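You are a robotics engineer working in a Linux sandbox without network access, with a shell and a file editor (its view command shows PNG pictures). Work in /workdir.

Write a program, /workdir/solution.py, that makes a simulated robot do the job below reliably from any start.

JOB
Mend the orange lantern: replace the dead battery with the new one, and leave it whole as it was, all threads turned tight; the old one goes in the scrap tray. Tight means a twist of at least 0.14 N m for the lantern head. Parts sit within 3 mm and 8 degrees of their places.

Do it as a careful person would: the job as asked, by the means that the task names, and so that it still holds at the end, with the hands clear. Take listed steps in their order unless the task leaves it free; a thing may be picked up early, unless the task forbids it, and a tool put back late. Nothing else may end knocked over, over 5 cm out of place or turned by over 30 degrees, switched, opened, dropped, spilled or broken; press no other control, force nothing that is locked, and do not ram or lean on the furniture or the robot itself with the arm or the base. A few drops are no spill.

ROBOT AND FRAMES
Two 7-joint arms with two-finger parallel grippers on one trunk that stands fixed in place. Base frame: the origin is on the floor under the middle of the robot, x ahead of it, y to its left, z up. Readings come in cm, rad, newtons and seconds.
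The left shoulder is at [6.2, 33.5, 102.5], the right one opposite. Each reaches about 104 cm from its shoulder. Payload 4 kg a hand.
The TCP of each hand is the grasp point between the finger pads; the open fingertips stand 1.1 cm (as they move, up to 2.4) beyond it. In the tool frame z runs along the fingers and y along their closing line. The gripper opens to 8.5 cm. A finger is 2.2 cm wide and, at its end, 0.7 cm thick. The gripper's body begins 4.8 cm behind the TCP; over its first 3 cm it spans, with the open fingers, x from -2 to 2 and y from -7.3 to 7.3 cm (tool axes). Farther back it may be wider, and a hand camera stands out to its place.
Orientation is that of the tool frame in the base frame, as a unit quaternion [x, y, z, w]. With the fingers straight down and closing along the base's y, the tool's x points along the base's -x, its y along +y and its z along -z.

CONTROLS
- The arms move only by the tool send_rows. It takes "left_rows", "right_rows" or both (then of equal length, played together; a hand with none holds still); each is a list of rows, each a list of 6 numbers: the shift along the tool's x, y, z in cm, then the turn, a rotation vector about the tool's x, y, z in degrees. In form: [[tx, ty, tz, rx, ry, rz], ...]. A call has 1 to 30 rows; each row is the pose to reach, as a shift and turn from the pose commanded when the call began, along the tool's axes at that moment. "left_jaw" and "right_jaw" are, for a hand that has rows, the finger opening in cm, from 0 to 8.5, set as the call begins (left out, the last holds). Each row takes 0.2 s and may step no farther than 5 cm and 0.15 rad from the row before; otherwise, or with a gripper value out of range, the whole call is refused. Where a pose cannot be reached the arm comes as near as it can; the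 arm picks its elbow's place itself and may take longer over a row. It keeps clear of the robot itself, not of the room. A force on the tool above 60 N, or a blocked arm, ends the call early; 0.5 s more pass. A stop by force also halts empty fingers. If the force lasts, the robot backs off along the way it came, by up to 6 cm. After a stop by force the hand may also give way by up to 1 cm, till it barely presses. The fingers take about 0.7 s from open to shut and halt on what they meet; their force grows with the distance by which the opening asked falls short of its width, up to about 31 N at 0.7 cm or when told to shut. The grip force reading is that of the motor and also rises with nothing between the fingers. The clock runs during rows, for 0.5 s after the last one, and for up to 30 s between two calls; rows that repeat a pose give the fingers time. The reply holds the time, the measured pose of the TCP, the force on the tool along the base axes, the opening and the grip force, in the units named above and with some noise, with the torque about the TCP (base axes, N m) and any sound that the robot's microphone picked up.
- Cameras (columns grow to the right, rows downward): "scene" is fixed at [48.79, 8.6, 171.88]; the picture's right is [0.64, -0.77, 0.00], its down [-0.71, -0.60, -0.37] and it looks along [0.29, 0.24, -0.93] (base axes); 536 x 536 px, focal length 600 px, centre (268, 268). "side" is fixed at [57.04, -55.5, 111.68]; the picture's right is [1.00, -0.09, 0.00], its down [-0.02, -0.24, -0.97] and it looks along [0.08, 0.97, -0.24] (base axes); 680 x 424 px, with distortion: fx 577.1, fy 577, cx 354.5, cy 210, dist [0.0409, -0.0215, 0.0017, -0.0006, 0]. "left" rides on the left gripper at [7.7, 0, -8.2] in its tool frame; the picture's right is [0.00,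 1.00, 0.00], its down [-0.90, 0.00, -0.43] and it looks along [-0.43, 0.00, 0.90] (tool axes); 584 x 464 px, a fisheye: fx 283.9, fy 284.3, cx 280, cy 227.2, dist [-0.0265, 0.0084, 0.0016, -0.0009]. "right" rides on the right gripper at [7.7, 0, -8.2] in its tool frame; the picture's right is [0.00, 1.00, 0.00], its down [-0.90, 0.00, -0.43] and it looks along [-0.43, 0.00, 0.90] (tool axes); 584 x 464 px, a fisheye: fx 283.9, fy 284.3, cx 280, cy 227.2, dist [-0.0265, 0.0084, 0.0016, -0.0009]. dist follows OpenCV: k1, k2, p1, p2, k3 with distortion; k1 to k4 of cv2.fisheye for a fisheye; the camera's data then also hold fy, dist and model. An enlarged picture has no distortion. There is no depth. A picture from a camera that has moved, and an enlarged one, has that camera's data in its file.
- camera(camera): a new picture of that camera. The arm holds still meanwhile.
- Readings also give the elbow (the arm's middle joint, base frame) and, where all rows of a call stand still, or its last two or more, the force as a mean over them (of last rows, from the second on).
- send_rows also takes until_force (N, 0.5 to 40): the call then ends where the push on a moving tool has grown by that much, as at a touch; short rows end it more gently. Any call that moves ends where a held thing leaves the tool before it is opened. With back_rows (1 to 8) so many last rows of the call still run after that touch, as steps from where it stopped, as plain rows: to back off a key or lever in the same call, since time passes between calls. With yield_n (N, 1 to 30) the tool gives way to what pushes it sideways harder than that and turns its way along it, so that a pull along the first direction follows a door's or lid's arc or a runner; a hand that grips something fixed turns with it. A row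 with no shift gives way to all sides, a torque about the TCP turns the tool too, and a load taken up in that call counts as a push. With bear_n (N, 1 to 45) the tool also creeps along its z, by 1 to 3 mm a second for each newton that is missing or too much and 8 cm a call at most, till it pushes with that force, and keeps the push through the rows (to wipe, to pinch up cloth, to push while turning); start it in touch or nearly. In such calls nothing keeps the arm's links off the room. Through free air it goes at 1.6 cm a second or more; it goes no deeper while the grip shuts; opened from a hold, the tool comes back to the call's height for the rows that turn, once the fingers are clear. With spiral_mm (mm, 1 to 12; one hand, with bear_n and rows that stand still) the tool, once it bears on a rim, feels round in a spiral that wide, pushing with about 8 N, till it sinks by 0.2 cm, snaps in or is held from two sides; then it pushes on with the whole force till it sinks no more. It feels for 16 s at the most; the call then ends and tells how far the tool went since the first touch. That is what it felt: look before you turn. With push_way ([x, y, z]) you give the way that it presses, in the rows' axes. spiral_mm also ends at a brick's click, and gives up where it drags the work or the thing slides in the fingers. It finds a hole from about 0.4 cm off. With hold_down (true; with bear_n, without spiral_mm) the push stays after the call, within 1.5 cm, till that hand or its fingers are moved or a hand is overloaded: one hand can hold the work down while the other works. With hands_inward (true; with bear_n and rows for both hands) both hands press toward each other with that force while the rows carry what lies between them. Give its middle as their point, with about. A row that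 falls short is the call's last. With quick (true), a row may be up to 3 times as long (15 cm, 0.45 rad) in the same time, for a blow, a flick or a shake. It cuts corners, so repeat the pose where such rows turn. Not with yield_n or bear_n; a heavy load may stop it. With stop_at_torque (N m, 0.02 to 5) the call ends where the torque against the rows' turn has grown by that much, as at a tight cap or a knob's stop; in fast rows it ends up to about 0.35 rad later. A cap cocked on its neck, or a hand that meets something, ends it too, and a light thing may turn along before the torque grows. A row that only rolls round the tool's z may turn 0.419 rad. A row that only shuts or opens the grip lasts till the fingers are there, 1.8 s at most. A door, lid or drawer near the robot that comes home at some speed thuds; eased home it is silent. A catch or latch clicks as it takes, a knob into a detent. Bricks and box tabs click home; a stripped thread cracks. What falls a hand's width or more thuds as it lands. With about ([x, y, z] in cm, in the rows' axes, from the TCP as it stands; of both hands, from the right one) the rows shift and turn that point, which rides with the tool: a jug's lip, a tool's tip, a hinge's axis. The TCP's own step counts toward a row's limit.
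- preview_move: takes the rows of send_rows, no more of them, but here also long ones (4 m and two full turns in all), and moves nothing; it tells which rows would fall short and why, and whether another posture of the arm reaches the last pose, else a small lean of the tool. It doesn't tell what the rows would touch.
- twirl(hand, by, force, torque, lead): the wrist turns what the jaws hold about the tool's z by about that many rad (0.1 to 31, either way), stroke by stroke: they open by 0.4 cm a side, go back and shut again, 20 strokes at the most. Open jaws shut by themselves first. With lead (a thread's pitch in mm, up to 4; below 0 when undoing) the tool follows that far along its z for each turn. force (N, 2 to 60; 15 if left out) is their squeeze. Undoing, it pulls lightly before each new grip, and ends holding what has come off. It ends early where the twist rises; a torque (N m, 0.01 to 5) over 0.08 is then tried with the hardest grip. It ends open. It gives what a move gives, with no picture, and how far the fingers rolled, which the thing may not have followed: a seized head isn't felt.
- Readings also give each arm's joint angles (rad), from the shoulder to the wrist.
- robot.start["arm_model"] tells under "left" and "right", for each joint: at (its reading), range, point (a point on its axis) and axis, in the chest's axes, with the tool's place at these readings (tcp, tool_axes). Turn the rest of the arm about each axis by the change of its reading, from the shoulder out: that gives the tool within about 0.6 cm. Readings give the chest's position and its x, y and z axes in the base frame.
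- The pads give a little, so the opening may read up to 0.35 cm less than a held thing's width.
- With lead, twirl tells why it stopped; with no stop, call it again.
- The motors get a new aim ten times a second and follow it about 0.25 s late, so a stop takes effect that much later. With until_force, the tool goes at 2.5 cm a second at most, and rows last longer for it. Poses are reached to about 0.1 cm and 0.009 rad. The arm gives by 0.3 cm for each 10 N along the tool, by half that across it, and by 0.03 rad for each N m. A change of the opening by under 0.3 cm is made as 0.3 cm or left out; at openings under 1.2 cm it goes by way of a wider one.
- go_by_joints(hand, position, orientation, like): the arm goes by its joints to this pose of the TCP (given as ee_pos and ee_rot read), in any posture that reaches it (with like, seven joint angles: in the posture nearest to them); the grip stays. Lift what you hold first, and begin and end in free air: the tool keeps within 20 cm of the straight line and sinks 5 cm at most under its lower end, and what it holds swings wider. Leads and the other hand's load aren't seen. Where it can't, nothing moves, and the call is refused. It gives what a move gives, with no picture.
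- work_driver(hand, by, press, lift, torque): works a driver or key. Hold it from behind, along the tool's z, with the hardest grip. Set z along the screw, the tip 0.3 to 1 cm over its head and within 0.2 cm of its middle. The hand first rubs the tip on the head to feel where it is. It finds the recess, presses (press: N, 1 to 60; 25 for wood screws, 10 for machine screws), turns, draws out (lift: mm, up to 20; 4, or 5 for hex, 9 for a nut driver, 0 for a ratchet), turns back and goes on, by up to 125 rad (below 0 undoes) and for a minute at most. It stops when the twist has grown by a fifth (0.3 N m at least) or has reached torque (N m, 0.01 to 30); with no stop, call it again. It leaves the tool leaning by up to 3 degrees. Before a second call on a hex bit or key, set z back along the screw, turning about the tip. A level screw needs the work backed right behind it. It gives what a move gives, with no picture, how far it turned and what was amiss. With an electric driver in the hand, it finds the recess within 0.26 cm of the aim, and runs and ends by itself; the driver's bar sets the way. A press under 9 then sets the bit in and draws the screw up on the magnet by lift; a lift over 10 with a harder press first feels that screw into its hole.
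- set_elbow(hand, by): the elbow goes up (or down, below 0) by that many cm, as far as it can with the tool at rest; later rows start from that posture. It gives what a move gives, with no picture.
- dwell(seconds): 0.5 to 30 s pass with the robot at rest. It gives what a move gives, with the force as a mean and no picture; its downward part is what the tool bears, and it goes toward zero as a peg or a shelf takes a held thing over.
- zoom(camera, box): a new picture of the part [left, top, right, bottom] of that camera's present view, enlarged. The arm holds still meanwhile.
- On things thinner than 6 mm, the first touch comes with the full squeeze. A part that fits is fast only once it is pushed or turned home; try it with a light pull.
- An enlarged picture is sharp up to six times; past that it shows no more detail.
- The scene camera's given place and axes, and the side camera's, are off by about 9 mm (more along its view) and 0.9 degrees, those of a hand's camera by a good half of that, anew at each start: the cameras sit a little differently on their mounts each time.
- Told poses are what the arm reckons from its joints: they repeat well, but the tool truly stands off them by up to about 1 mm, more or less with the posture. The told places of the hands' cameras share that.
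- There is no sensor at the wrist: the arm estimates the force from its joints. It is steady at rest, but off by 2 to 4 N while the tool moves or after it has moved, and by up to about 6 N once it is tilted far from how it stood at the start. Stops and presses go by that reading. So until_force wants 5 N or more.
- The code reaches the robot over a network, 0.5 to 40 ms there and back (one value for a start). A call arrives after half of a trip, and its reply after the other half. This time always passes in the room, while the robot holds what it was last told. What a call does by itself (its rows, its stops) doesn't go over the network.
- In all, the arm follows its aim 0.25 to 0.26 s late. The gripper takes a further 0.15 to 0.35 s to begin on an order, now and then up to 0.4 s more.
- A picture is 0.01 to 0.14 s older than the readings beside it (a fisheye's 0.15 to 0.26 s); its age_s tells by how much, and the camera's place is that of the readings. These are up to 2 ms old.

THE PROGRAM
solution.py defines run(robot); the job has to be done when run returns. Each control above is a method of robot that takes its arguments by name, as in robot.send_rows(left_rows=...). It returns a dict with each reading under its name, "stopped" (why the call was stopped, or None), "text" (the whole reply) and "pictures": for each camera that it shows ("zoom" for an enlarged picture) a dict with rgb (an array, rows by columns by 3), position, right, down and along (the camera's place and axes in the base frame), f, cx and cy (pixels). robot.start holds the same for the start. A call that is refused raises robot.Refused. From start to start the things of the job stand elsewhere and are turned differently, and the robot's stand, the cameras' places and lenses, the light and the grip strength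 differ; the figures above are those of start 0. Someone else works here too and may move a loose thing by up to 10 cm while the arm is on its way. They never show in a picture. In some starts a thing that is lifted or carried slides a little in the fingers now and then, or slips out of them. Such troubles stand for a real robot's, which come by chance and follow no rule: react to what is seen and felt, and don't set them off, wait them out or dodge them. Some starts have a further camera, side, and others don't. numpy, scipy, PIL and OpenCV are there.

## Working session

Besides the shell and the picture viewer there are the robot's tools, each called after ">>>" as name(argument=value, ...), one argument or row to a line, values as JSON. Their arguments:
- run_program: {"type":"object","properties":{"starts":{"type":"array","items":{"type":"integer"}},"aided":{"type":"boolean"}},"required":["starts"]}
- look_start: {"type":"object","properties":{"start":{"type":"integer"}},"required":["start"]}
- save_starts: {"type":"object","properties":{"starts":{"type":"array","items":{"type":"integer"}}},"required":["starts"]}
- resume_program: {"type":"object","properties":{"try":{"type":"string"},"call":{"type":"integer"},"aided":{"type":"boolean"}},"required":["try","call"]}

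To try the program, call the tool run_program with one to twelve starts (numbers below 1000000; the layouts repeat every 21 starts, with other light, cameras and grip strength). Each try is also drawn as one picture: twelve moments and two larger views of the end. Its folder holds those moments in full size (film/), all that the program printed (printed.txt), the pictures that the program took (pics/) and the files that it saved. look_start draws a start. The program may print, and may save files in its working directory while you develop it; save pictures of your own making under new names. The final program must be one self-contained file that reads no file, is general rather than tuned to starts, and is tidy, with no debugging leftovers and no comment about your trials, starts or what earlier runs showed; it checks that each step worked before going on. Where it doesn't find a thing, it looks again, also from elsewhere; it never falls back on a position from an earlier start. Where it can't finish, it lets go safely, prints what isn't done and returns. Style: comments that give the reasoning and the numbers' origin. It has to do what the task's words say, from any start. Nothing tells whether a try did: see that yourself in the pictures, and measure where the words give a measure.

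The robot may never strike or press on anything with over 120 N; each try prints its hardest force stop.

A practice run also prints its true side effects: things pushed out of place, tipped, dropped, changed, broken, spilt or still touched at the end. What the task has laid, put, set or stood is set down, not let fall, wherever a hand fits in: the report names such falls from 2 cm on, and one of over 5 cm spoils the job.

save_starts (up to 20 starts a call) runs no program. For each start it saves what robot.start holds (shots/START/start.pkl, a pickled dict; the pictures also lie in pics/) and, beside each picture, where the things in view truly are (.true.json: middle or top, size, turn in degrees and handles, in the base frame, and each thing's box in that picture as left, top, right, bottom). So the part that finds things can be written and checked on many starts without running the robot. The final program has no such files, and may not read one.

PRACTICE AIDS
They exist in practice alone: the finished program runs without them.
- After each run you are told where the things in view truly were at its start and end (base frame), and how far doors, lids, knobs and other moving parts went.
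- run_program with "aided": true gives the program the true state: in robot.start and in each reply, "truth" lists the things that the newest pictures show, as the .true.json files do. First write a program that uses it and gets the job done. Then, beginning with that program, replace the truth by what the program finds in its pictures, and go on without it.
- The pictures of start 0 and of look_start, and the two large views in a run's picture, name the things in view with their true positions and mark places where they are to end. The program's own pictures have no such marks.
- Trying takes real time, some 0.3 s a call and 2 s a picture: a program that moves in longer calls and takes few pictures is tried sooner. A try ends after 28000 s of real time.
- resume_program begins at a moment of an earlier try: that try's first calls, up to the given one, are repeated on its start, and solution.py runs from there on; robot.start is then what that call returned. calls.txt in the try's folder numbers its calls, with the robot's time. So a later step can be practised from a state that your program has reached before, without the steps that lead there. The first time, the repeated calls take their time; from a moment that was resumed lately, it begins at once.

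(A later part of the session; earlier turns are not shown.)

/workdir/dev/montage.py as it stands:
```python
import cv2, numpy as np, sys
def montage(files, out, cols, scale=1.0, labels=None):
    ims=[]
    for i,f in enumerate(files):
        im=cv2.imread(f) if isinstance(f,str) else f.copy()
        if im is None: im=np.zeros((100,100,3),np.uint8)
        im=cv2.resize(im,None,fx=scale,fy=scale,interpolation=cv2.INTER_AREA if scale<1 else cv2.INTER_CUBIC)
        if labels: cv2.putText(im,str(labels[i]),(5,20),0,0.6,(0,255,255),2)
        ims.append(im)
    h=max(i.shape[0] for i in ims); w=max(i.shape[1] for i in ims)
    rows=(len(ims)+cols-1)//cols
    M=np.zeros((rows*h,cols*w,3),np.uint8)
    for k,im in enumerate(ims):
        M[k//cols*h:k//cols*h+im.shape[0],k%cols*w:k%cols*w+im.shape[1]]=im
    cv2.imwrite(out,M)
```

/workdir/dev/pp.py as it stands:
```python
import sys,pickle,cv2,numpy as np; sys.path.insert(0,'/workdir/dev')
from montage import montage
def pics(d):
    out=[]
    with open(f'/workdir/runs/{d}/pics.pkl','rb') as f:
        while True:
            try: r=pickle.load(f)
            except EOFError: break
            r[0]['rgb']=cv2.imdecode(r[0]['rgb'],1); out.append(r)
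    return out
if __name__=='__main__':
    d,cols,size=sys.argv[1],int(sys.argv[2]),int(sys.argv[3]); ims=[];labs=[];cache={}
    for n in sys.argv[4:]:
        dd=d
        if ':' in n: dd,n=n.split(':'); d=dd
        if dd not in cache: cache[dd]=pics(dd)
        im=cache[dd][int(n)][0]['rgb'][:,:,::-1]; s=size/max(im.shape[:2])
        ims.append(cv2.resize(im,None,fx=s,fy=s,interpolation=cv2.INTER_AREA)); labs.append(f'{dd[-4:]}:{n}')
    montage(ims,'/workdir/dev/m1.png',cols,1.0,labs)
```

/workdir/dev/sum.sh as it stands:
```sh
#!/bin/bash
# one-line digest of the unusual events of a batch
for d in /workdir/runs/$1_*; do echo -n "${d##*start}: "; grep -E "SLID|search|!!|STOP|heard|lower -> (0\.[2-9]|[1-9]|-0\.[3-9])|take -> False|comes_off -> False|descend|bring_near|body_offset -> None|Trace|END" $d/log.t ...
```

>>> run_program(
  starts=[212,213,214,215,216,217,218,219,220,221,222,223],
  aided=true,
)

```text
start 212: the program ran to its end; ended at 414 s after 282 calls; force stops 0; side effects: none; picture: runs/024_start212/film.png
truly, at the start (base frame, cm): lantern body middle [65.1, 32.5, 76.9], turned -155.0 degrees; new battery middle [75.6, 39.0, 77.1], turned 88.0 degrees; reflector cup middle [65.1, 32.5, 83.3], turned -155.0 degrees; thick lens middle [65.1, 32.5, 85.0], turned -155.0 degrees; lantern head middle [65.1, 32.5, 82.5], turned -155.0 degrees; scrap tray inside top [81.2, 26.0, 74.4], turned -90.0 degrees; duster middle [63.8, 13.0, 75.6], its own corners [[55.3, 22.1, 74.6], [53.4, 3.9, 74.5], [74.4, 4.0, 74.5], [74.6, 22.1, 74.5]], 54% lying open; rag dish middle [64.0, 13.0, 75.1], turned -90.0 degrees
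truly, at the end (base frame, cm): lantern body middle [66.1, 32.0, 76.9], turned -166.0 degrees; new battery middle [66.1, 31.9, 78.3], turned 14.0 degrees; contact cap middle [66.1, 31.9, 80.9], turned -165.0 degrees; light puck middle [66.0, 31.9, 82.6], turned -166.0 degrees; reflector cup middle [66.0, 31.9, 83.3], turned -166.0 degrees; thick lens middle [66.1, 31.9, 85.0], turned -166.0 degrees; lantern head middle [66.1, 32.0, 82.5], turned -20.0 degrees; dead battery middle [80.2, 25.9, 77.5], turned 175.0 degrees; scrap tray inside top [81.2, 26.0, 74.4], turned -90.0 degrees; scrap tray middle [81.2, 26.0, 75.5], turned -90.0 degrees; duster middle [63.8, 13.0, 75.6], its own corners [[55.3, 22.1, 74.6], [53.4, 3.9, 74.5], [74.4, 4.0, 74.5], [74.6, 22.1, 74.5]], 54% lying open; rag dish middle [64.0, 13.0, 75.1], turned -90.0 degrees; lantern leaflet middle [101.1, 26.4, 87.3], turned -87.0 degrees

start 213: the program ran to its end; ended at 429 s after 280 calls; force stops 0; side effects: none; picture: runs/024_start213/film.png
truly, at the start (base frame, cm): lantern body middle [68.8, 33.3, 76.9], turned -158.0 degrees; new battery middle [71.4, 23.7, 77.1], turned -112.0 degrees; reflector cup middle [68.8, 33.3, 83.3], turned -158.0 degrees; thick lens middle [68.8, 33.3, 85.0], turned -158.0 degrees; lantern head middle [68.8, 33.3, 82.5], turned -158.0 degrees; scrap tray inside top [86.2, 21.0, 74.4], turned -90.0 degrees; card holder middle [47.0, 86.2, 74.9], turned 0.0 degrees
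truly, at the end (base frame, cm): lantern body middle [70.0, 33.7, 76.9], turned -159.0 degrees; new battery middle [70.0, 33.7, 78.3], turned -159.0 degrees; contact cap middle [70.0, 33.8, 80.9], turned -158.0 degrees; light puck middle [70.0, 33.8, 82.6], turned -158.0 degrees; reflector cup middle [70.1, 33.8, 83.3], turned -158.0 degrees; thick lens middle [70.1, 33.8, 85.0], turned -158.0 degrees; lantern head middle [70.0, 33.7, 82.5], turned -32.0 degrees; dead battery middle [85.1, 21.1, 77.5], turned 172.0 degrees; scrap tray inside top [86.2, 21.0, 74.4], turned -90.0 degrees; scrap tray middle [86.2, 21.0, 75.5], turned -90.0 degrees; duster middle [68.8, 8.0, 75.6], its own corners [[60.3, 17.1, 74.6], [58.4, -1.1, 74.5], [79.4, -1.0, 74.5], [79.6, 17.1, 74.5]], 54% lying open; rag dish middle [69.0, 8.0, 75.1], turned -90.0 degrees; lantern leaflet middle [107.0, 30.8, 87.3], turned -87.0 degrees

start 214: the program ran to its end; ended at 472 s after 323 calls; force stops 0; side effects: none; picture: runs/024_start214/film.png
truly, at the start (base frame, cm): lantern body middle [66.8, -22.3, 76.9], turned -136.0 degrees; new battery middle [76.9, -26.5, 77.1], turned 2.0 degrees; reflector cup middle [66.8, -22.3, 83.3], turned -136.0 degrees; thick lens middle [66.8, -22.3, 85.0], turned -136.0 degrees; lantern head middle [66.8, -22.3, 82.5], turned -136.0 degrees; scrap tray inside top [69.6, -39.8, 74.4], turned 163.0 degrees; duster middle [50.7, -46.5, 75.6], its own corners [[51.2, -34.1, 74.6], [37.0, -45.6, 74.5], [51.9, -60.4, 74.5], [64.8, -47.7, 74.5]], 54% lying open; rag dish middle [50.9, -46.7, 75.1], turned -135.0 degrees; scrap tray middle [69.6, -39.8, 75.5], turned 163.0 degrees
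truly, at the end (base frame, cm): lantern body middle [67.6, -21.9, 76.9], turned -143.0 degrees; new battery middle [67.6, -21.9, 78.3], turned 37.0 degrees; light puck middle [67.6, -21.8, 82.6], turned -145.0 degrees; reflector cup middle [67.6, -21.9, 83.3], turned -143.0 degrees; thick lens middle [67.6, -21.9, 85.0], turned -143.0 degrees; lantern head middle [67.6, -21.9, 82.5], turned -51.0 degrees; dead battery middle [68.6, -39.7, 77.5], turned 173.0 degrees; scrap tray inside top [69.7, -39.8, 74.4], turned 163.0 degrees; scrap tray middle [69.7, -39.8, 75.5], turned 163.0 degrees; duster middle [50.7, -46.5, 75.6], its own corners [[51.2, -34.1, 74.6], [37.0, -45.6, 74.5], [51.9, -60.4, 74.5], [64.8, -47.7, 74.5]], 54% lying open; rag dish middle [50.9, -46.7, 75.1], turned -135.0 degrees
Looking again: the dead battery has slipped from the fingers.

start 215: the program ran to its end; ended at 425 s after 298 calls; force stops 0; side effects: none; picture: runs/024_start215/film.png
truly, at the start (base frame, cm): lantern body middle [62.1, 30.5, 76.9], turned -71.0 degrees; new battery middle [70.7, 33.7, 77.1], turned -110.0 degrees; reflector cup middle [62.1, 30.5, 83.3], turned -71.0 degrees; thick lens middle [62.1, 30.5, 85.0], turned -71.0 degrees; lantern head middle [62.1, 30.5, 82.5], turned -71.0 degrees; scrap tray inside top [81.2, 21.0, 74.4], turned -90.0 degrees; duster middle [63.8, 8.0, 75.6], its own corners [[55.3, 17.1, 74.6], [53.4, -1.1, 74.5], [74.4, -1.0, 74.5], [74.6, 17.1, 74.5]], 54% lying open; rag dish middle [64.0, 8.0, 75.1], turned -90.0 degrees
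truly, at the end (base frame, cm): lantern body middle [63.5, 30.4, 76.9], turned -89.0 degrees; new battery middle [63.5, 30.3, 78.3], turned 91.0 degrees; contact cap middle [63.5, 30.3, 80.9], turned -89.0 degrees; light puck middle [63.5, 30.3, 82.6], turned -89.0 degrees; reflector cup middle [63.5, 30.3, 83.3], turned -89.0 degrees; thick lens middle [63.5, 30.3, 85.0], turned -89.0 degrees; lantern head middle [63.5, 30.4, 82.5], turned -96.0 degrees; dead battery middle [80.2, 21.2, 77.5], turned -9.0 degrees; scrap tray inside top [81.2, 21.0, 74.4], turned -90.0 degrees; scrap tray middle [81.2, 21.0, 75.5], turned -90.0 degrees; duster middle [63.8, 8.0, 75.6], its own corners [[55.3, 17.1, 74.6], [53.4, -1.1, 74.5], [74.4, -1.0, 74.5], [74.6, 17.1, 74.5]], 54% lying open; rag dish middle [64.0, 8.0, 75.1], turned -90.0 degrees; lantern leaflet middle [101.4, 17.3, 87.3], turned -87.0 degrees

start 216: the program ran to its end; ended at 450 s after 304 calls; force stops 0; side effects: none; picture: runs/024_start216/film.png
truly, at the start (base frame, cm): lantern body middle [72.2, 30.5, 76.9], turned -117.0 degrees; new battery middle [85.4, 38.4, 77.1], turned -40.0 degrees; reflector cup middle [72.2, 30.5, 83.3], turned -117.0 degrees; thick lens middle [72.2, 30.5, 85.0], turned -117.0 degrees; lantern head middle [72.2, 30.5, 82.5], turned -117.0 degrees; scrap tray inside top [86.2, 26.0, 74.4], turned -90.0 degrees; duster middle [68.8, 13.0, 75.6], its own corners [[60.3, 22.1, 74.6], [58.4, 3.9, 74.5], [79.4, 4.0, 74.5], [79.6, 22.1, 74.5]], 54% lying open; rag dish middle [69.0, 13.0, 75.1], turned -90.0 degrees
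truly, at the end (base frame, cm): lantern body middle [73.0, 30.5, 76.9], turned -118.0 degrees; new battery middle [73.1, 30.5, 78.3], turned 62.0 degrees; contact cap middle [73.0, 30.5, 80.9], turned -118.0 degrees; light puck middle [73.0, 30.5, 82.6], turned -118.0 degrees; reflector cup middle [73.0, 30.5, 83.3], turned -118.0 degrees; thick lens middle [73.0, 30.6, 85.0], turned -118.0 degrees; lantern head middle [73.0, 30.5, 82.5], turned -56.0 degrees; dead battery middle [85.2, 26.1, 77.5], turned 175.0 degrees; scrap tray inside top [86.2, 26.0, 74.4], turned -90.0 degrees; scrap tray middle [86.2, 26.0, 75.5], turned -90.0 degrees; duster middle [68.8, 13.0, 75.6], its own corners [[60.3, 22.1, 74.6], [58.4, 3.9, 74.5], [79.4, 4.0, 74.5], [79.6, 22.1, 74.5]], 54% lying open; rag dish middle [69.0, 13.0, 75.1], turned -90.0 degrees; lantern leaflet middle [107.8, 26.6, 87.3], turned -80.0 degrees

start 217: the program ran to its end; ended at 424 s after 291 calls; force stops 0; side effects: none; picture: runs/024_start217/film.png
truly, at the start (base frame, cm): lantern body middle [62.0, 33.9, 76.9], turned -118.0 degrees; new battery middle [52.2, 37.8, 77.1], turned 175.0 degrees; reflector cup middle [62.0, 33.9, 83.3], turned -118.0 degrees; thick lens middle [62.0, 33.9, 85.0], turned -118.0 degrees; lantern head middle [62.0, 33.9, 82.5], turned -118.0 degrees; scrap tray inside top [81.2, 21.0, 74.4], turned -90.0 degrees; duster middle [63.8, 8.0, 75.6], its own corners [[55.3, 17.1, 74.6], [53.4, -1.1, 74.5], [74.4, -1.0, 74.5], [74.6, 17.1, 74.5]], 54% lying open; rag dish middle [64.0, 8.0, 75.1], turned -90.0 degrees
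truly, at the end (base frame, cm): lantern body middle [62.7, 34.0, 76.9], turned -127.0 degrees; new battery middle [62.8, 34.0, 78.3], turned -127.0 degrees; contact cap middle [62.7, 33.9, 80.9], turned -127.0 degrees; light puck middle [62.7, 33.9, 82.6], turned -127.0 degrees; reflector cup middle [62.7, 34.0, 83.3], turned -127.0 degrees; thick lens middle [62.7, 34.0, 85.0], turned -127.0 degrees; lantern head middle [62.7, 34.0, 82.5], turned -99.0 degrees; dead battery middle [80.2, 21.0, 77.5], turned 171.0 degrees; scrap tray inside top [81.2, 21.0, 74.4], turned -90.0 degrees; scrap tray middle [81.2, 21.0, 75.5], turned -90.0 degrees; duster middle [63.8, 8.0, 75.6], its own corners [[55.3, 17.1, 74.6], [53.4, -1.1, 74.5], [74.4, -1.0, 74.5], [74.6, 17.1, 74.5]], 54% lying open; rag dish middle [64.0, 8.0, 75.1], turned -90.0 degrees; lantern leaflet middle [101.0, 34.5, 87.3], turned -87.0 degrees

start 218: the program ran to its end; ended at 405 s after 269 calls; force stops 0; side effects: none; picture: runs/024_start218/film.png
truly, at the start (base frame, cm): lantern body middle [64.4, 38.1, 76.9], turned -104.0 degrees; new battery middle [62.8, 28.4, 77.1], turned 11.0 degrees; reflector cup middle [64.4, 38.1, 83.3], turned -104.0 degrees; thick lens middle [64.4, 38.1, 85.0], turned -104.0 degrees; lantern head middle [64.4, 38.1, 82.5], turned -104.0 degrees; scrap tray inside top [81.2, 26.0, 74.4], turned -90.0 degrees; duster middle [63.8, 13.0, 75.6], its own corners [[55.3, 22.1, 74.6], [53.4, 3.9, 74.5], [74.4, 4.0, 74.5], [74.6, 22.1, 74.5]], 54% lying open; rag dish middle [64.0, 13.0, 75.1], turned -90.0 degrees
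truly, at the end (base frame, cm): lantern body middle [65.3, 38.3, 76.9], turned -112.0 degrees; new battery middle [65.3, 38.3, 78.3], turned 68.0 degrees; contact cap middle [65.3, 38.2, 80.9], turned -111.0 degrees; light puck middle [65.3, 38.2, 82.6], turned -111.0 degrees; reflector cup middle [65.4, 38.3, 83.3], turned -111.0 degrees; thick lens middle [65.4, 38.3, 85.0], turned -111.0 degrees; lantern head middle [65.3, 38.3, 82.5], turned 4.0 degrees; dead battery middle [80.3, 25.9, 77.5], turned 174.0 degrees; scrap tray inside top [81.2, 26.0, 74.4], turned -90.0 degrees; scrap tray middle [81.2, 26.0, 75.5], turned -90.0 degrees; duster middle [63.8, 13.0, 75.6], its own corners [[55.3, 22.1, 74.6], [53.4, 3.9, 74.5], [74.4, 4.0, 74.5], [74.6, 22.1, 74.5]], 54% lying open; rag dish middle [64.0, 13.0, 75.1], turned -90.0 degrees; lantern leaflet middle [102.2, 39.4, 87.3], turned -94.0 degrees

start 219: the program ran to its end; ended at 403 s after 266 calls; force stops 0; side effects: none; picture: runs/024_start219/film.png
truly, at the start (base frame, cm): lantern body middle [69.3, -24.6, 76.9], turned 176.0 degrees; new battery middle [76.0, -37.5, 77.1], turned -42.0 degrees; reflector cup middle [69.3, -24.6, 83.3], turned 176.0 degrees; thick lens middle [69.3, -24.6, 85.0], turned 176.0 degrees; lantern head middle [69.3, -24.6, 82.5], turned 176.0 degrees; scrap tray inside top [68.7, -46.1, 74.4], turned -135.0 degrees; duster middle [47.2, -43.0, 75.6], its own corners [[47.7, -30.6, 74.6], [33.4, -42.1, 74.5], [48.4, -56.8, 74.5], [61.3, -44.1, 74.5]], 54% lying open; rag dish middle [47.4, -43.1, 75.1], turned -135.0 degrees; scrap tray middle [68.7, -46.1, 75.5], turned -135.0 degrees; lantern leaflet middle [85.5, -60.8, 87.3],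 turned -127.0 degrees
truly, at the end (base frame, cm): lantern body middle [70.0, -24.3, 76.9], turned 172.0 degrees; new battery middle [70.0, -24.3, 78.3], turned -7.0 degrees; light puck middle [70.0, -24.4, 82.6], turned 172.0 degrees; reflector cup middle [69.9, -24.3, 83.3], turned 172.0 degrees; thick lens middle [69.9, -24.4, 85.0], turned 172.0 degrees; lantern head middle [70.0, -24.3, 82.5], turned -109.0 degrees; dead battery middle [67.7, -45.9, 77.5], turned 168.0 degrees; scrap tray inside top [68.7, -46.1, 74.4], turned -135.0 degrees; scrap tray middle [68.7, -46.1, 75.5], turned -135.0 degrees; duster middle [47.2, -43.0, 75.6], its own corners [[47.7, -30.6, 74.6], [33.4, -42.1, 74.5], [48.4, -56.8, 74.5], [61.3, -44.1, 74.5]], 54% lying open; rag dish middle [47.4, -43.1, 75.1], turned -135.0 degrees; lantern leaflet middle [85.5, -60.8, 87.3], turned -127.0 degrees

start 220: the program ran to its end; ended at 397 s after 266 calls; force stops 0; side effects: none; picture: runs/024_start220/film.png
truly, at the start (base frame, cm): lantern body middle [63.8, 34.0, 76.9], turned -41.0 degrees; new battery middle [53.5, 21.4, 77.1], turned 44.0 degrees; reflector cup middle [63.8, 34.0, 83.3], turned -41.0 degrees; thick lens middle [63.8, 34.0, 85.0], turned -41.0 degrees; lantern head middle [63.8, 34.0, 82.5], turned -41.0 degrees; scrap tray inside top [81.2, 21.0, 74.4], turned -90.0 degrees; card holder middle [42.0, 86.2, 74.9], turned 0.0 degrees; duster middle [63.8, 8.0, 75.6], its own corners [[55.3, 17.1, 74.6], [53.4, -1.1, 74.5], [74.4, -1.0, 74.5], [74.6, 17.1, 74.5]], 54% lying open; rag dish middle [64.0, 8.0, 75.1], turned -90.0 degrees
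truly, at the end (base frame, cm): lantern body middle [64.6, 33.7, 76.9], turned -50.0 degrees; new battery middle [64.6, 33.7, 78.3], turned -50.0 degrees; contact cap middle [64.5, 33.7, 80.9], turned -49.0 degrees; light puck middle [64.5, 33.7, 82.6], turned -49.0 degrees; reflector cup middle [64.6, 33.7, 83.3], turned -50.0 degrees; thick lens middle [64.6, 33.7, 85.0], turned -49.0 degrees; lantern head middle [64.6, 33.7, 82.5], turned -59.0 degrees; dead battery middle [80.2, 21.2, 77.5], turned -9.0 degrees; scrap tray inside top [81.2, 21.0, 74.4], turned -90.0 degrees; scrap tray middle [81.2, 21.0, 75.5], turned -90.0 degrees; duster middle [63.8, 8.0, 75.6], its own corners [[55.3, 17.1, 74.6], [53.4, -1.1, 74.5], [74.4, -1.0, 74.5], [74.6, 17.1, 74.5]], 54% lying open; rag dish middle [64.0, 8.0, 75.1], turned -90.0 degrees; lantern leaflet middle [103.9, 30.8, 87.3], turned -97.0 degrees

start 221: the program ran to its end; ended at 469 s after 319 calls; force stops 0; side effects: none; picture: runs/024_start221/film.png
truly, at the start (base frame, cm): lantern body middle [74.7, 28.4, 76.9], turned -97.0 degrees; new battery middle [62.0, 27.2, 77.1], turned 127.0 degrees; reflector cup middle [74.7, 28.4, 83.3], turned -97.0 degrees; thick lens middle [74.7, 28.4, 85.0], turned -97.0 degrees; lantern head middle [74.7, 28.4, 82.5], turned -97.0 degrees; scrap tray inside top [86.2, 21.0, 74.4], turned -90.0 degrees
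truly, at the end (base frame, cm): lantern body middle [75.8, 28.9, 76.9], turned -103.0 degrees; new battery middle [75.8, 28.9, 78.3], turned -103.0 degrees; contact cap middle [75.8, 28.9, 80.9], turned -102.0 degrees; light puck middle [75.9, 28.9, 82.6], turned -102.0 degrees; reflector cup middle [75.9, 29.0, 83.3], turned -102.0 degrees; thick lens middle [75.9, 29.0, 85.0], turned -102.0 degrees; lantern head middle [75.8, 28.9, 82.5], turned 32.0 degrees; dead battery middle [85.1, 21.3, 77.5], turned 172.0 degrees; scrap tray inside top [86.2, 21.0, 74.4], turned -90.0 degrees; scrap tray middle [86.2, 21.0, 75.5], turned -90.0 degrees; duster middle [68.8, 8.0, 75.6], its own corners [[60.3, 17.1, 74.6], [58.4, -1.1, 74.5], [79.4, -1.0, 74.5], [79.6, 17.1, 74.5]], 54% lying open; rag dish middle [69.0, 8.0, 75.1], turned -90.0 degrees; lantern leaflet middle [105.8, 38.0, 87.3], turned -85.0 degrees

start 222: the program ran to its end; ended at 434 s after 289 calls; force stops 0; side effects: none; picture: runs/024_start222/film.png
truly, at the start (base frame, cm): lantern body middle [74.5, -16.5, 76.9], turned -76.0 degrees; new battery middle [64.5, -8.8, 77.1], turned 162.0 degrees; reflector cup middle [74.5, -16.5, 83.3], turned -76.0 degrees; thick lens middle [74.5, -16.5, 85.0], turned -76.0 degrees; lantern head middle [74.5, -16.5, 82.5], turned -76.0 degrees; scrap tray inside top [79.3, -35.5, 74.4], turned -135.0 degrees; duster middle [57.8, -32.3, 75.6], its own corners [[58.3, -20.0, 74.6], [44.0, -31.5, 74.5], [59.0, -46.2, 74.5], [71.9, -33.5, 74.5]], 54% lying open; rag dish middle [58.0, -32.5, 75.1], turned -135.0 degrees; scrap tray middle [79.3, -35.5, 75.5], turned -135.0 degrees
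truly, at the end (base frame, cm): lantern body middle [75.4, -16.1, 76.9], turned -87.0 degrees; new battery middle [75.4, -16.1, 78.3], turned 93.0 degrees; light puck middle [75.4, -16.1, 82.6], turned -86.0 degrees; reflector cup middle [75.4, -16.0, 83.3], turned -86.0 degrees; thick lens middle [75.5, -16.1, 85.0], turned -86.0 degrees; lantern head middle [75.4, -16.1, 82.5], turned -9.0 degrees; dead battery middle [78.4, -35.6, 77.5], turned -2.0 degrees; scrap tray inside top [79.3, -35.5, 74.4], turned -135.0 degrees; duster middle [57.8, -32.4, 75.6], its own corners [[58.3, -20.0, 74.6], [44.0, -31.5, 74.5], [59.0, -46.2, 74.5], [71.9, -33.6, 74.5]], 54% lying open; scrap tray middle [79.3, -35.5, 75.5], turned -135.0 degrees; rag dish middle [58.0, -32.5, 75.1], turned -135.0 degrees; lantern leaflet middle [105.1, -34.8, 87.3], turned -134.0 degrees

start 223: the program ran to its end; ended at 394 s after 270 calls; force stops 0; side effects: none; picture: runs/024_start223/film.png
truly, at the start (base frame, cm): lantern body middle [61.4, 31.8, 76.9], turned -59.0 degrees; new battery middle [58.4, 22.3, 77.1], turned 130.0 degrees; reflector cup middle [61.4, 31.8, 83.3], turned -59.0 degrees; thick lens middle [61.4, 31.8, 85.0], turned -59.0 degrees; lantern head middle [61.4, 31.8, 82.5], turned -59.0 degrees; scrap tray inside top [81.2, 21.0, 74.4], turned -90.0 degrees; duster middle [63.8, 8.0, 75.6], its own corners [[55.3, 17.1, 74.6], [53.4, -1.1, 74.5], [74.4, -1.0, 74.5], [74.6, 17.1, 74.5]], 54% lying open; rag dish middle [64.0, 8.0, 75.1], turned -90.0 degrees
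truly, at the end (base frame, cm): lantern body middle [62.3, 31.5, 76.9], turned -73.0 degrees; new battery middle [62.3, 31.4, 78.3], turned 107.0 degrees; contact cap middle [62.3, 31.5, 80.9], turned -73.0 degrees; light puck middle [62.3, 31.4, 82.6], turned -73.0 degrees; reflector cup middle [62.3, 31.5, 83.3], turned -73.0 degrees; thick lens middle [62.3, 31.5, 85.0], turned -73.0 degrees; lantern head middle [62.3, 31.5, 82.5], turned -38.0 degrees; dead battery middle [80.1, 21.1, 77.5], turned -9.0 degrees; scrap tray inside top [81.2, 21.0, 74.4], turned -90.0 degrees; scrap tray middle [81.2, 21.0, 75.5], turned -90.0 degrees; duster middle [63.8, 8.0, 75.6], its own corners [[55.3, 17.1, 74.6], [53.4, -1.1, 74.5], [74.4, -1.0, 74.5], [74.6, 17.1, 74.5]], 54% lying open; rag dish middle [64.0, 8.0, 75.1], turned -90.0 degrees; lantern leaflet middle [99.5, 39.4, 87.3], turned -92.0 degrees
```

View /workdir/start0/pics/000_scene.png

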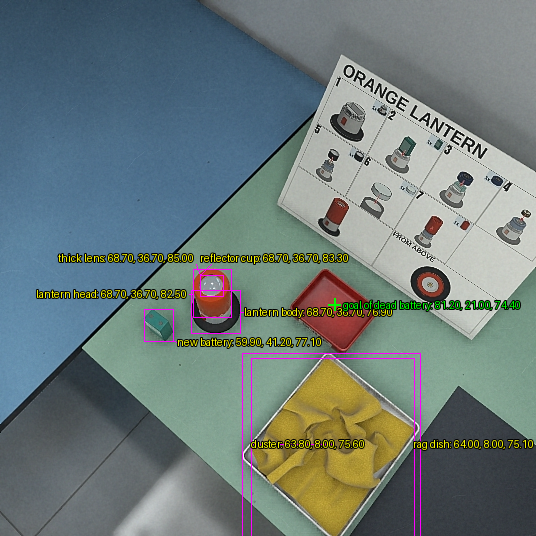

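```bash
cd /workdir; dev/sum.sh 024 900; grep -n "match new batt" runs/024_start212/log.txt | head; grep -n "match lantern" runs/024_start212/log.txt | sed -n 8,16p
```

```text
212: 129 SL [-0.02 -0.03 -0.07 0.24] 0.79 T[ 0.02 0.05 -0.05] pic 16|212 search new batt|232 lower -> 4.42|238 STOP it sank and bears again, or is held from two|293 SL [ 0.08 -0.01 0.96 0.63] 0.92 T[-0.09 0.01 -0.09] pic 64|413 END 0|

213: 131 SL [0.1 0.04 0.03 0.39] 0.82 T[ 0.03 -0.04 -0.04] pic 16|208 search new batt|301 lower -> 0.33|429 END 0|

214: 134 SL [ 0.09 0.01 -0.05 0.44] 0.78 T[-0. 0.04 0.05] pic 16|195 STOP the held thing left the tool; the commanded p|195 !! lift Lost the dead battery has slipped from the fingers|195 !! pick Lost the dead battery has slipped from the fingers|195 !! scrap Lost the dead battery has slipped from the fingers|241 search new batt|254 search new batt|259 search new batt|282 SL [ 0.07 -0.03 0.21 0.38] 0.93 T[ 0.05 -0.05 -0.03] pic 64|320 SL [ 0.01 -0. 0.71 3.3 ] 0.62 T[-0.1 -0.05 0.12] pic 73|356 SL [-0.04 -0.01 0.13 0.26] 0.75 T[-0.03 0.02 0.04] pic 82|472 END 0|

215: 132 SL [-0.05 -0.05 -0.03 0.22] 0.81 T[-0.06 0.01 -0.02] pic 16|218 search new batt|246 lower -> 4.37|251 STOP it sank and bears again, or is held from two|425 END 0|

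216: 131 SL [ 0.01 -0.07 0. 0.4 ] 0.78 T[ 0.08 -0. -0.04] pic 16|213 bring_near new batt|450 END 0|

217: 128 SL [-0.13 -0.06 -0.25 0.43] 0.70 T[ 0.01 0.05 -0. ] pic 16|297 SL [ 0.04 -0.05 0.39 0.53] 0.85 T[ 0.11 -0.07 0.04] pic 64|423 END 0|

218: 131 SL [-0.11 -0.04 0.02 0.18] 0.81 T[ 0.03 0.09 -0.01] pic 16|405 END 0|

219: 127 SL [0.04 0.02 0.03 0.35] 0.75 T[-0. -0.09 0.09] pic 16|220 SL [-0.01 -0.04 0.66 -0.51] 0.47 T[ 0.08 -0.04 0.13] pic 46|402 END 0|

220: 127 SL [-0. -0.03 -0.09 0.56] 0.78 T[ 0.07 0.02 -0.03] pic 16|226 lower -> 4.44|231 STOP it sank and bears again, or is held from two|396 END 0|

221: 132 SL [0.09 0.05 0.07 0.41] 0.83 T[-0.05 -0.14 0.06] pic 16|245 lower -> 4.42|250 STOP it sank and bears again, or is held from two|468 END 0|

222: 136 SL [-0.08 0.01 -0.05 0.42] 0.73 T[0.04 0. 0.11] pic 16|433 END 0|

223: 128 SL [ 0.05 -0.02 -0.03 0.06] 0.78 T[ 0.02 0.03 -0.04] pic 16|394 END 0|

4:   0.0 c0    match new batt 3 q=0.63 [76.65 39.83 74.  ] yaw 88.3   err[-1.05 -0.83] tyaw 88.0 pic -1
11:  24.5 c17   match new batt 9 q=0.00 [76.65 39.83 74.  ] yaw 88.3   err[-1.05 -0.83] tyaw 88.0 pic 7
107: 212.2 c135      match new batt 9 q=0.00 [76.65 39.83 74.  ] yaw 88.3   err[-1.05 -0.83] tyaw 88.0 pic 41
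108: 212.2 c135      match new batt 15 q=0.00 [76.65 39.83 74.  ] yaw 88.3   err[-1.05 -0.83] tyaw 88.0 pic 41
110: 212.2 c136       match new batt 3 q=0.94 [75.6  38.92 74.07] yaw 88.7   err[-0.    0.08] tyaw 88.0 pic 42
111: 213.9 c138      match new batt 9 q=0.85 [75.6  38.89 74.07] yaw 88.2   err[0.   0.11] tyaw 88.0 pic 43
112: 216.2 c141     match new batt 9 q=0.78 [75.61 38.91 74.07] yaw 88.1   err[-0.01  0.09] tyaw 88.0 pic 44
37: 110.1 c56    match lantern 1 q=0.83 [65.55 32.25 74.07] yaw 0.0 [0.03 0.02 0.55]  err[-0.05  0.15] tyaw -153.0 pic 14
60: 149.1 c80      match lantern 1 q=0.80 [65.52 32.24 74.07] yaw 0.0 [ 0.04 -0.04 -0.04]  err[-0.02  0.06] tyaw -153.0 pic 21
61: 151.1 c83     match lantern 1 q=0.78 [65.52 32.24 74.07] yaw 0.0 [ 0.05 -0.04 -0.06]  err[-0.02  0.06] tyaw -153.0 pic 22
68: 162.9 c93    match lantern 9 q=0.89 [65.52 32.24 74.07] yaw 27.2 [-0.   -0.01  0.02]  err[-0.02  0.06] tyaw -153.0 pic 25
84: 179.8 c108     match lantern 9 q=0.82 [65.51 32.18 74.07] yaw 27.2 [ 0.02  0.01 -0.  ]  err[-0.01  0.12] tyaw -153.0 pic 32
85: 182.6 c111    match lantern 9 q=0.87 [65.54 32.24 74.07] yaw 27.2 [0.02 0.01 0.1 ]  err[-0.04  0.06] tyaw -153.0 pic 33
120: 225.2 c149     match lantern 9 q=0.85 [65.56 32.23 74.07] yaw 27.2   err[-0.06  0.07] tyaw -153.0 pic 47
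131: 242.2 c162    match lantern 1 q=0.79 [65.66 32.24 74.07] yaw 27.1 [-0.   -0.04  0.06]  err[0.04 0.06] tyaw -153.0 pic 51
132: 242.2 c162    match lantern 1 q=0.54 [65.66 32.24 74.07] yaw 27.4   err[0.04 0.06] tyaw -153.0 pic 51
```

```bash
cd /workdir; python dev/pp.py 024_start212 3 420 25 32 42 43 44 47; sed -n 84,130p runs/024_start214/log.txt | cut -c1-190
```

```text
 187.1 c110     match lantern 9 q=0.86 [ 67.13 -22.15  73.94] yaw 45.9 [0.05 0.04 0.12]  err[-0.03  0.05] tyaw -134.0 pic 32
 189.9 c113    match lantern 9 q=0.89 [ 67.12 -22.16  73.94] yaw 45.9 [0.04 0.04 0.13]  err[-0.02  0.06] tyaw -134.0 pic 33
 189.9 c113    take dead bat 225.88 15
 194.3 c117     hold ref [0. 0. 0. 0.] 0.54 gap 2.2 T[-0.07  0.02 -0.07] pic 34
 194.3 c117    take -> True gap 2.2 [-1.48  0.    7.39]
 194.3 c117   lift
 195.7 c118      STOP stopped in row 5 (right hand): the held thing left the tool; the commanded pose is now the measured one
 195.7 c118    !! lift Lost the dead battery has slipped from the fingers
 195.7 c118   !! pick Lost the dead battery has slipped from the fingers
 195.7 c118  !! scrap Lost the dead battery has slipped from the fingers
 195.7 c118 put_down_here
 195.7 c118  let_go dead bat
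 198.0 c120  find scrap tr .
 201.6 c123   match scrap tr 9 q=0.97 [ 69.65 -39.74  73.94] yaw -16.8   err[-0.05 -0.06] tyaw 163.0 pic 35
 201.6 c124 in_tray -> False
 201.6 c124 locate dead bat
 204.0 c126  match lantern 1 q=0.77 [ 67.11 -22.2   73.94] yaw 45.4 [ 0.02 -0.03  0.03]  err[-0.01 -0.  ] tyaw -134.0 pic 37
 204.0 c126  match lantern 1 q=0.71 [ 67.11 -22.2   73.94] yaw 46.0   err[-0.01  0.  ] tyaw -134.0 pic 37
 204.0 c126  match lantern 1 q=0.44 [ 67.11 -22.2   73.94] yaw 45.6 [-0.04  0.14  4.63]  err[-0.01 -0.  ] tyaw -134.0 pic 37
 204.0 c126  match lantern 1 q=0.77 [ 67.11 -22.2   73.94] yaw 45.4 [ 0.02 -0.03  0.03]  err[-0.01 -0.  ] tyaw -134.0 pic 37
 204.0 c126 scrap
 204.0 c126   find scrap tr .
 206.2 c128    match scrap tr 9 q=0.96 [ 69.65 -39.78  73.94] yaw -16.9   err[-0.05 -0.02] tyaw 163.0 pic 38
 206.2 c129  in_tray -> False
 206.2 c129  pick dead bat
 206.2 c129   grip dead bat . 15
 206.2 c129    find lantern . 4.00
 208.7 c131     match lantern 9 q=0.85 [ 67.1  -22.2   73.94] yaw 45.5 [ 0.03 -0.01  0.09]  err[-0.  0.] tyaw -134.0 pic 40
 211.6 c134    match lantern 9 q=0.84 [ 67.13 -22.15  73.94] yaw 45.5 [ 0.03 -0.01  0.11]  err[-0.03 -0.05] tyaw -134.0 pic 41
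 211.6 c134    take dead bat 225.51 15
 220.6 c142     hold ref [ 0.02 -0.03 -0.06  0.28] 0.64 gap 2.2 T[-0.03 -0.07 -0.05] pic 42
 220.6 c142    take -> True gap 2.2 [-1.46  0.    7.38]
 220.6 c142   lift
 225.1 c145    hold same gap 2.2 T[-0.06 -0.05 -0.06] pic 43
 225.1 c145  find scrap tr .
 227.9 c147   match scrap tr 9 q=0.96 [ 69.65 -39.76  73.94] yaw -16.8   err[-0.05 -0.04] tyaw 163.0 pic 44
 227.9 c147  set_down [ 68.65 -39.66  74.34] 173.92
 227.9 c147   carry [ 68.65 -39.66  74.34] 173.92
 229.7 c149    hold same gap 2.2 T[-0.01 -0.02 -0.07] pic 45
 233.5 c151    hold same gap 2.2 T[-0.03  0.06 -0.09] pic 46
 235.6 c152   lower -> 0.10
 235.6 c152   let_go dead bat
 237.9 c154   find scrap tr .
 239.4 c156    match scrap tr 9 q=0.84 [ 69.67 -39.76  73.94] yaw -16.9   err[ 0.03 -0.04] tyaw 163.0 pic 47
 239.4 c157  in_tray -> True
 239.4 c157 put_battery_in
 239.4 c157  put_on new batt None .
```

View /workdir/dev/m1.png

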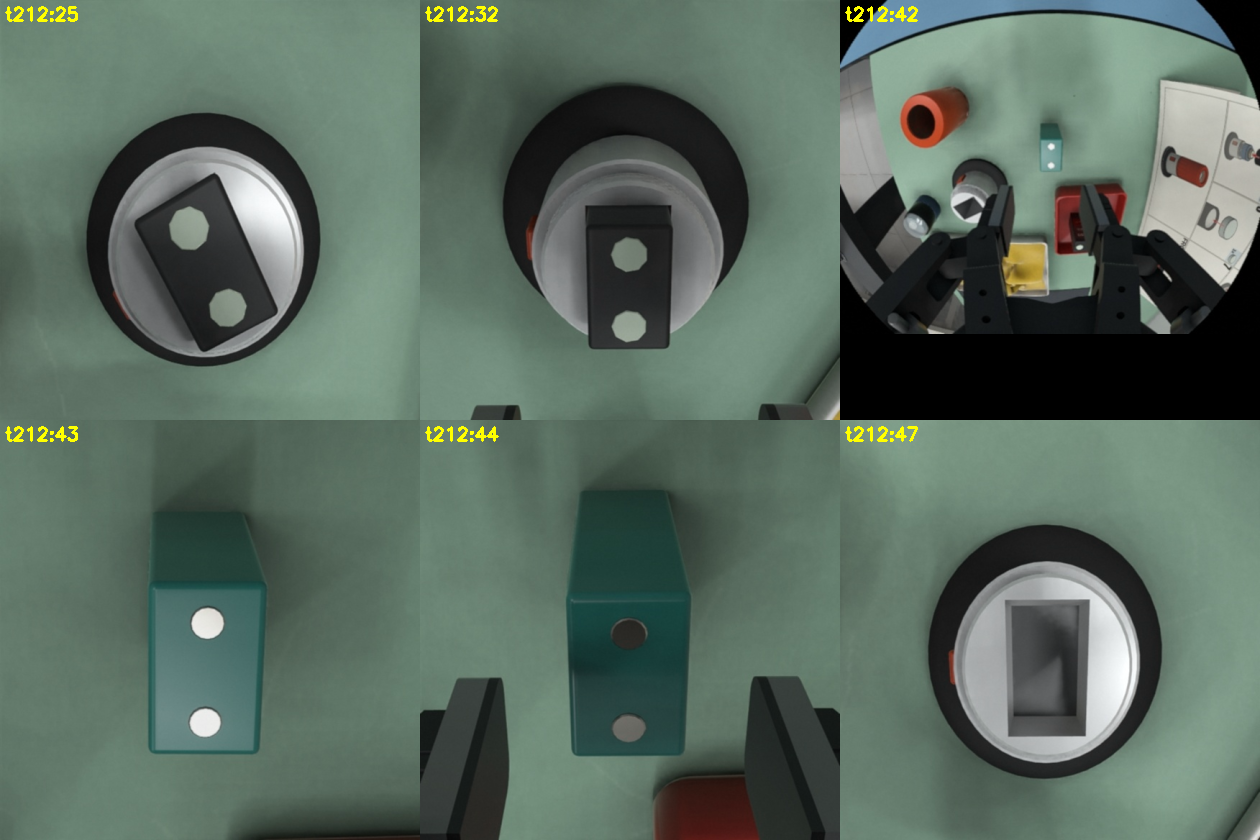

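```bash
cd /workdir; sed -n 130,200p runs/024_start214/log.txt | cut -c1-170; echo; sed -n 100,175p runs/024_start221/log.txt | cut -c1-170 | grep -vE "carry|hold same"
```

```text
 239.4 c157  put_on new batt None .
 239.4 c157   pick new batt None
 239.4 c157    grip new batt . 0.00
 239.4 c157     find new batt . 4.00
 241.6 c159      match new batt 9 q=0.00 [ 76.82 -26.05  73.94] yaw 22.6   err[ 0.08 -0.45] tyaw 2.0 pic 49
 241.6 c159      match new batt 15 q=0.00 [ 76.82 -26.05  73.94] yaw 22.6   err[ 0.08 -0.45] tyaw 2.0 pic 49
 241.6 c159      search new batt
 241.6 c160       match new batt 3 q=0.00 [ 76.82 -26.05  73.94] yaw 22.6   err[ 0.08 -0.45] tyaw 2.0 pic 50
 241.6 c160       match new batt 3 q=0.00 [ 76.82 -26.05  73.94] yaw 22.6   err[ 0.08 -0.45] tyaw 2.0 pic 50
 243.9 c162       match new batt 3 q=0.00 [ 76.82 -26.05  73.94] yaw 22.6   err[ 0.08 -0.45] tyaw 2.0 pic 51
 243.9 c162       match new batt 3 q=0.00 [ 76.82 -26.05  73.94] yaw 22.6   err[ 0.08 -0.45] tyaw 2.0 pic 51
 248.8 c164       match new batt 3 q=0.35 [ 76.67 -26.93  73.94] yaw -26.9   err[0.23 0.43] tyaw 2.0 pic 52
 254.7 c167      match new batt 9 q=0.00 [ 76.67 -26.93  73.94] yaw -26.9   err[0.23 0.43] tyaw 2.0 pic 53
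 254.7 c167      match new batt 15 q=0.00 [ 76.67 -26.93  73.94] yaw -26.9   err[0.23 0.43] tyaw 2.0 pic 53
 254.7 c167      search new batt
 254.7 c168       match new batt 3 q=0.00 [ 76.67 -26.93  73.94] yaw -26.9   err[0.23 0.43] tyaw 2.0 pic 54
 254.7 c168       match new batt 3 q=0.00 [ 76.67 -26.93  73.94] yaw -26.9   err[0.23 0.43] tyaw 2.0 pic 54
 257.4 c170       match new batt 3 q=0.35 [ 77.02 -25.98  73.94] yaw -25.1   err[-0.12 -0.52] tyaw 2.0 pic 55
 259.5 c172      match new batt 9 q=0.00 [ 77.02 -25.98  73.94] yaw -25.1   err[-0.12 -0.52] tyaw 2.0 pic 56
 259.5 c172      match new batt 15 q=0.00 [ 77.02 -25.98  73.94] yaw -25.1   err[-0.12 -0.52] tyaw 2.0 pic 56
 259.5 c172      search new batt
 259.5 c173       match new batt 3 q=0.00 [ 77.02 -25.98  73.94] yaw -25.1   err[-0.12 -0.52] tyaw 2.0 pic 57
 259.5 c173       match new batt 3 q=0.00 [ 77.02 -25.98  73.94] yaw -25.1   err[-0.12 -0.52] tyaw 2.0 pic 57
 262.2 c175       match new batt 3 q=0.83 [ 76.86 -26.39  73.94] yaw 1.7   err[ 0.04 -0.11] tyaw 2.0 pic 58
 264.0 c177      match new batt 9 q=0.71 [ 76.88 -26.53  73.94] yaw 1.9   err[0.02 0.03] tyaw 2.0 pic 59
 266.6 c180     match new batt 9 q=0.91 [ 76.82 -26.5   73.94] yaw 1.9   err[0.08 0.  ] tyaw 2.0 pic 60
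 266.6 c180     take new batt 181.95 0.00
 275.4 c188      hold ref [ 0.01 -0.02  0.05 -0.41] 0.69 gap 2.2 T[ 0.09 -0.    0.06] pic 61
 275.4 c188     take -> True gap 2.2 [-0.04  0.    7.27]
 275.4 c188    lift
 278.7 c191     hold same gap 2.2 T[0.09 0.02 0.03] pic 62
 278.7 c191   fit_in .
 278.7 c191    find lantern .
 281.0 c193     match lantern 9 q=0.87 [ 67.1  -22.14  73.94] yaw 45.5   err[-0.   -0.06] tyaw -135.0 pic 63
 281.0 c193    carry [ 67.1  -22.14  80.34] 225.51
 282.9 c195     hold SLID [ 0.07 -0.03  0.21  0.38] 0.93 gap 2.2 T[ 0.05 -0.05 -0.03] pic 64
 284.8 c197     hold same gap 2.2 T[-0.03 -0.03 -0.04] pic 65
 284.8 c198       fit [ 0.   -0.04  0.  ] 1.00
 284.8 c198    body_offset -> [ 0.   -0.04  0.  ]
 294.8 c204    lower -> 0.06
 294.8 c204   let_go new batt
 296.9 c206   locate new batt
 298.8 c208    match lantern 1 q=0.80 [ 67.11 -22.16  73.94] yaw 45.7 [ 0.02  0.05 -0.03]  err[-0.01 -0.04] tyaw -134.0 pic 67
 298.8 c208    match lantern 1 q=0.60 [ 67.11 -22.16  73.94] yaw 45.7   err[-0.01 -0.04] tyaw -134.0 pic 67
 298.8 c208    match lantern 1 q=0.46 [ 67.11 -22.16  73.94] yaw 45.7 [-0.13  0.18  4.46]  err[-0.01 -0.04] tyaw -134.0 pic 67
 298.8 c208    match lantern 1 q=0.80 [ 67.11 -22.16  73.94] yaw 45.7 [ 0.02  0.05 -0.03]  err[-0.01 -0.04] tyaw -134.0 pic 67
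 298.8 c208 put_stack_on
 298.8 c208  put_on cap with 190.02 .
 298.8 c208   pick cap with 190.02
 298.8 c208    grip cap with . 0.00
 298.8 c208     find cap with . 6.60
 302.3 c210      match cap with 1 q=0.77 [ 69.51 -55.48  73.94] yaw 45.7   err[-0.01 -0.02] tyaw -134.0 pic 68
 304.8 c213     match cap with 1 q=0.77 [ 69.5  -55.49  73.94] yaw 45.7   err[ 0.   -0.01] tyaw -134.0 pic 69
 304.8 c213     take cap with 190.02 0.00
 311.2 c217      hold ref [-0.01 -0.03 -0.01 -0.34] 0.80 gap 4.76 T[-0.    0.04  0.06] pic 70
 311.2 c217     take -> True gap 4.76 [-0.02  0.    2.65]
 311.2 c217    lift
 314.3 c220     hold same gap 4.76 T[ 0.   -0.01  0.13] pic 71
 314.3 c220   fit_in .
 314.3 c220    find lantern .
 318.7 c222     match lantern 9 q=0.92 [ 67.13 -22.13  73.94] yaw 45.8 [0.01 0.06 0.02]  err[-0.03 -0.07] tyaw -134.0 pic 72
 318.7 c222    carry [ 67.13 -22.13  82.04] 190.14
 320.8 c224     hold SLID [ 0.01 -0.    0.71  3.3 ] 0.62 gap 4.76 T[-0.1  -0.05  0.12] pic 73
 322.0 c226     hold same gap 4.76 T[ 0.07 -0.02  0.11] pic 74
 322.0 c227       fit [-0.08 -0.05 -0.07] 1.00
 322.0 c227    body_offset -> [-0.08 -0.05 -0.07]
 331.8 c234    lower -> -0.04
 331.8 c234   let_go cap with
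 334.9 c236   locate cap with
 336.0 c238    match lantern 1 q=0.92 [ 67.13 -22.15  73.94] yaw 45.8 [ 0.01  0.08 -0.03]  err[-0.03 -0.05] tyaw -134.0 pic 76
 336.0 c238    match lantern 1 q=0.37 [ 67.13 -22.16  73.94] yaw 37.0 [ 0.01  0.   -0.09]  err[-0.03 -0.04] tyaw -134.0 pic 76

 217.1 c133    match scrap tr 9 q=0.85 [86.22 20.98 74.  ] yaw -90.0   err[-0.02  0.02] tyaw -90.0 pic 39
 217.1 c134  in_tray -> True
 217.1 c134 put_battery_in
 217.1 c134  put_on new batt None .
 217.1 c134   pick new batt None
 217.1 c134    grip new batt . 0.00
 217.1 c134     find new batt . 4.00
 219.3 c136      match new batt 9 q=0.83 [62.05 27.19 74.  ] yaw -53.6   err[-0.05  0.01] tyaw 127.0 pic 41
 221.7 c139     match new batt 9 q=0.69 [62.02 27.26 74.  ] yaw -53.5   err[-0.02 -0.06] tyaw 127.0 pic 42
 221.7 c139     take new batt -233.56 0.00
 224.8 c142      hold ref [ 0.02 -0.02  0.03 -0.29] 0.80 gap 2.2 T[ 0.06 -0.07  0.  ] pic 43
 224.8 c142     take -> True gap 2.2 [0.01 0.   7.32]
 224.8 c142    lift
 227.8 c145   fit_in .
 227.8 c145    find lantern .
 233.0 c148     match lantern 9 q=0.90 [75.03 28.51 74.  ] yaw 84.8   err[-0.13 -0.11] tyaw -95.0 pic 45
 237.0 c153       fit [-0.11  0.09  0.03] 0.99
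 237.0 c153    body_offset -> [-0.11  0.09  0.03]
 245.0 c160    lower -> 4.42
 250.4 c161      STOP stopped in row 3 (left hand): it sank and bears again, or is held from two sides; the commanded pose is now the measured one
 250.4 c161      EXTRA ['the left tool went since the first touch: [-0.09, 0.01, -4.43]']
 250.4 c161   let_go new batt
 252.4 c163   locate new batt
 255.7 c165    match lantern 1 q=0.86 [74.89 28.58 74.  ] yaw 85.0 [ 0.    0.02 -0.08]  err[ 0.01 -0.08] tyaw -95.0 pic 49
 255.7 c165    match lantern 1 q=0.55 [74.89 28.58 74.  ] yaw 84.8   err[ 0.01 -0.08] tyaw -95.0 pic 49
 255.7 c165    match lantern 1 q=0.45 [74.89 28.58 74.  ] yaw 84.9 [-0.27 -0.    4.64]  err[ 0.01 -0.08] tyaw -95.0 pic 49
 255.7 c165    match lantern 1 q=0.86 [74.89 28.58 74.  ] yaw 85.0 [ 0.    0.02 -0.08]  err[ 0.01 -0.08] tyaw -95.0 pic 49
 255.7 c165 put_stack_on
 255.7 c165  put_on cap with -123.61 .
 255.7 c165   pick cap with -123.61
 255.7 c165    grip cap with . 0.00
 255.7 c165     find cap with . 6.60
 258.5 c167      match cap with 1 q=0.65 [60.54 45.1  74.  ] yaw 145.1   err[-0.04 -0.1 ] tyaw -34.0 pic 50
 260.8 c170     match cap with 1 q=0.69 [60.55 45.1  74.  ] yaw 145.1   err[-0.05 -0.1 ] tyaw -34.0 pic 51
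 260.8 c170     take cap with -123.61 0.00
 267.0 c174      hold ref [-0.03  0.03  0.03 -0.12] 0.80 gap 4.81 T[-0.04 -0.1   0.  ] pic 52
 267.0 c174     take -> True gap 4.81 [0.   0.   2.58]
 267.0 c174    lift
 270.1 c177   fit_in .
 270.1 c177    find lantern .
 273.0 c179     match lantern 9 q=0.80 [74.89 28.54 74.  ] yaw 85.0 [ 0.04  0.02 -0.08]  err[ 0.01 -0.04] tyaw -95.0 pic 54
 276.2 c184       fit [ 0.03 -0.01  0.02] 0.96
 276.2 c184    body_offset -> [ 0.03 -0.01  0.02]
 281.2 c187    lower -> -0.03
 281.2 c187   let_go cap with
 284.0 c189   locate cap with
 285.1 c191    match lantern 1 q=0.85 [74.92 28.58 74.  ] yaw 85.0 [-0.08  0.01 -0.03]  err[-0.02 -0.08] tyaw -95.0 pic 58
 285.1 c191    match lantern 1 q=0.40 [74.93 28.58 74.  ] yaw 88.4 [ 0.02  0.   -0.3 ]  err[-0.03 -0.08] tyaw -95.0 pic 58
 285.1 c191    match lantern 1 q=0.84 [74.94 28.58 74.  ] yaw 85.0 [-0.09  0.02 -0.01]  err[-0.04 -0.08] tyaw -95.0 pic 58
 285.1 c191    match lantern 1 q=0.85 [74.92 28.58 74.  ] yaw 85.0 [-0.08  0.01 -0.03]  err[-0.02 -0.08] tyaw -95.0 pic 58
 285.1 c191 screw_head_on
 285.1 c191  pick head
 285.1 c191   grip head . 0.00
 285.1 c191    find head . 7.50
 286.9 c193     match head 1 q=0.95 [69.96 38.96 74.  ] yaw -48.4   err[ 0.04 -0.06] tyaw -111.0 pic 59
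 289.1 c196    match head 1 q=0.94 [69.99 39.01 74.  ] yaw -48.4   err[ 0.01 -0.11] tyaw -111.0 pic 60
 289.1 c196    take head -194.67 0.00
 299.2 c204     hold ref [-0.01 -0.03  0.03  0.21] 0.92 gap 5.63 T[ 0.01 -0.   -0.02] pic 61
 299.2 c204    take -> True gap 5.63 [-0.01  0.    4.77]
 299.2 c204   lift
 302.8 c207  fit_in . 0.60 0.20
 302.8 c207   find lantern .
 308.4 c210    match lantern 1 q=0.82 [74.97 28.62 74.  ] yaw 85.0 [-0.12  0.03 -0.11]  err[-0.07 -0.12] tyaw -95.0 pic 63
 311.1 c215      fit [-0.04 -0.01 -0.09] 0.97
```

```bash
cd /workdir; python dev/pp.py 024_start214 4 360 49 50 51 52 53 56 58 59; cat dev/lib.py
```

```text
import sys,pickle,glob,json,time; sys.path.insert(0,'/workdir/dev')
from montage import montage
for f in sorted(glob.glob('/workdir/src/*.py')): exec(compile(open(f).read(),f,'exec'))
np.set_printoptions(precision=2, suppress=True, linewidth=170)
def load(d): return pickle.load(open(d+'/data.pkl','rb'))
RUNS=[d for d in sorted(glob.glob('/workdir/runs/018*'))+['/workdir/runs/015_start1'] if d[-6:] not in('start4','start9')]
def T(t,n): return np.array(t[n].get('centre',t[n].get('top')),float)
def draw(s,parts,reach=4):
    im=s.lens['rgb'][:,:,::-1].copy(); E=s.trace(parts,reach)
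    if not E: return im
    r=s.misses(parts,E)
    for x,n,e,g in zip(E[4],E[3],r,E[5]): cv2.circle(im,tuple(int(v) for v in (x+n*e).round()),1,(0,255,0) if abs(e)<1.5 and g else (0,0,255),-1)
    return im
```

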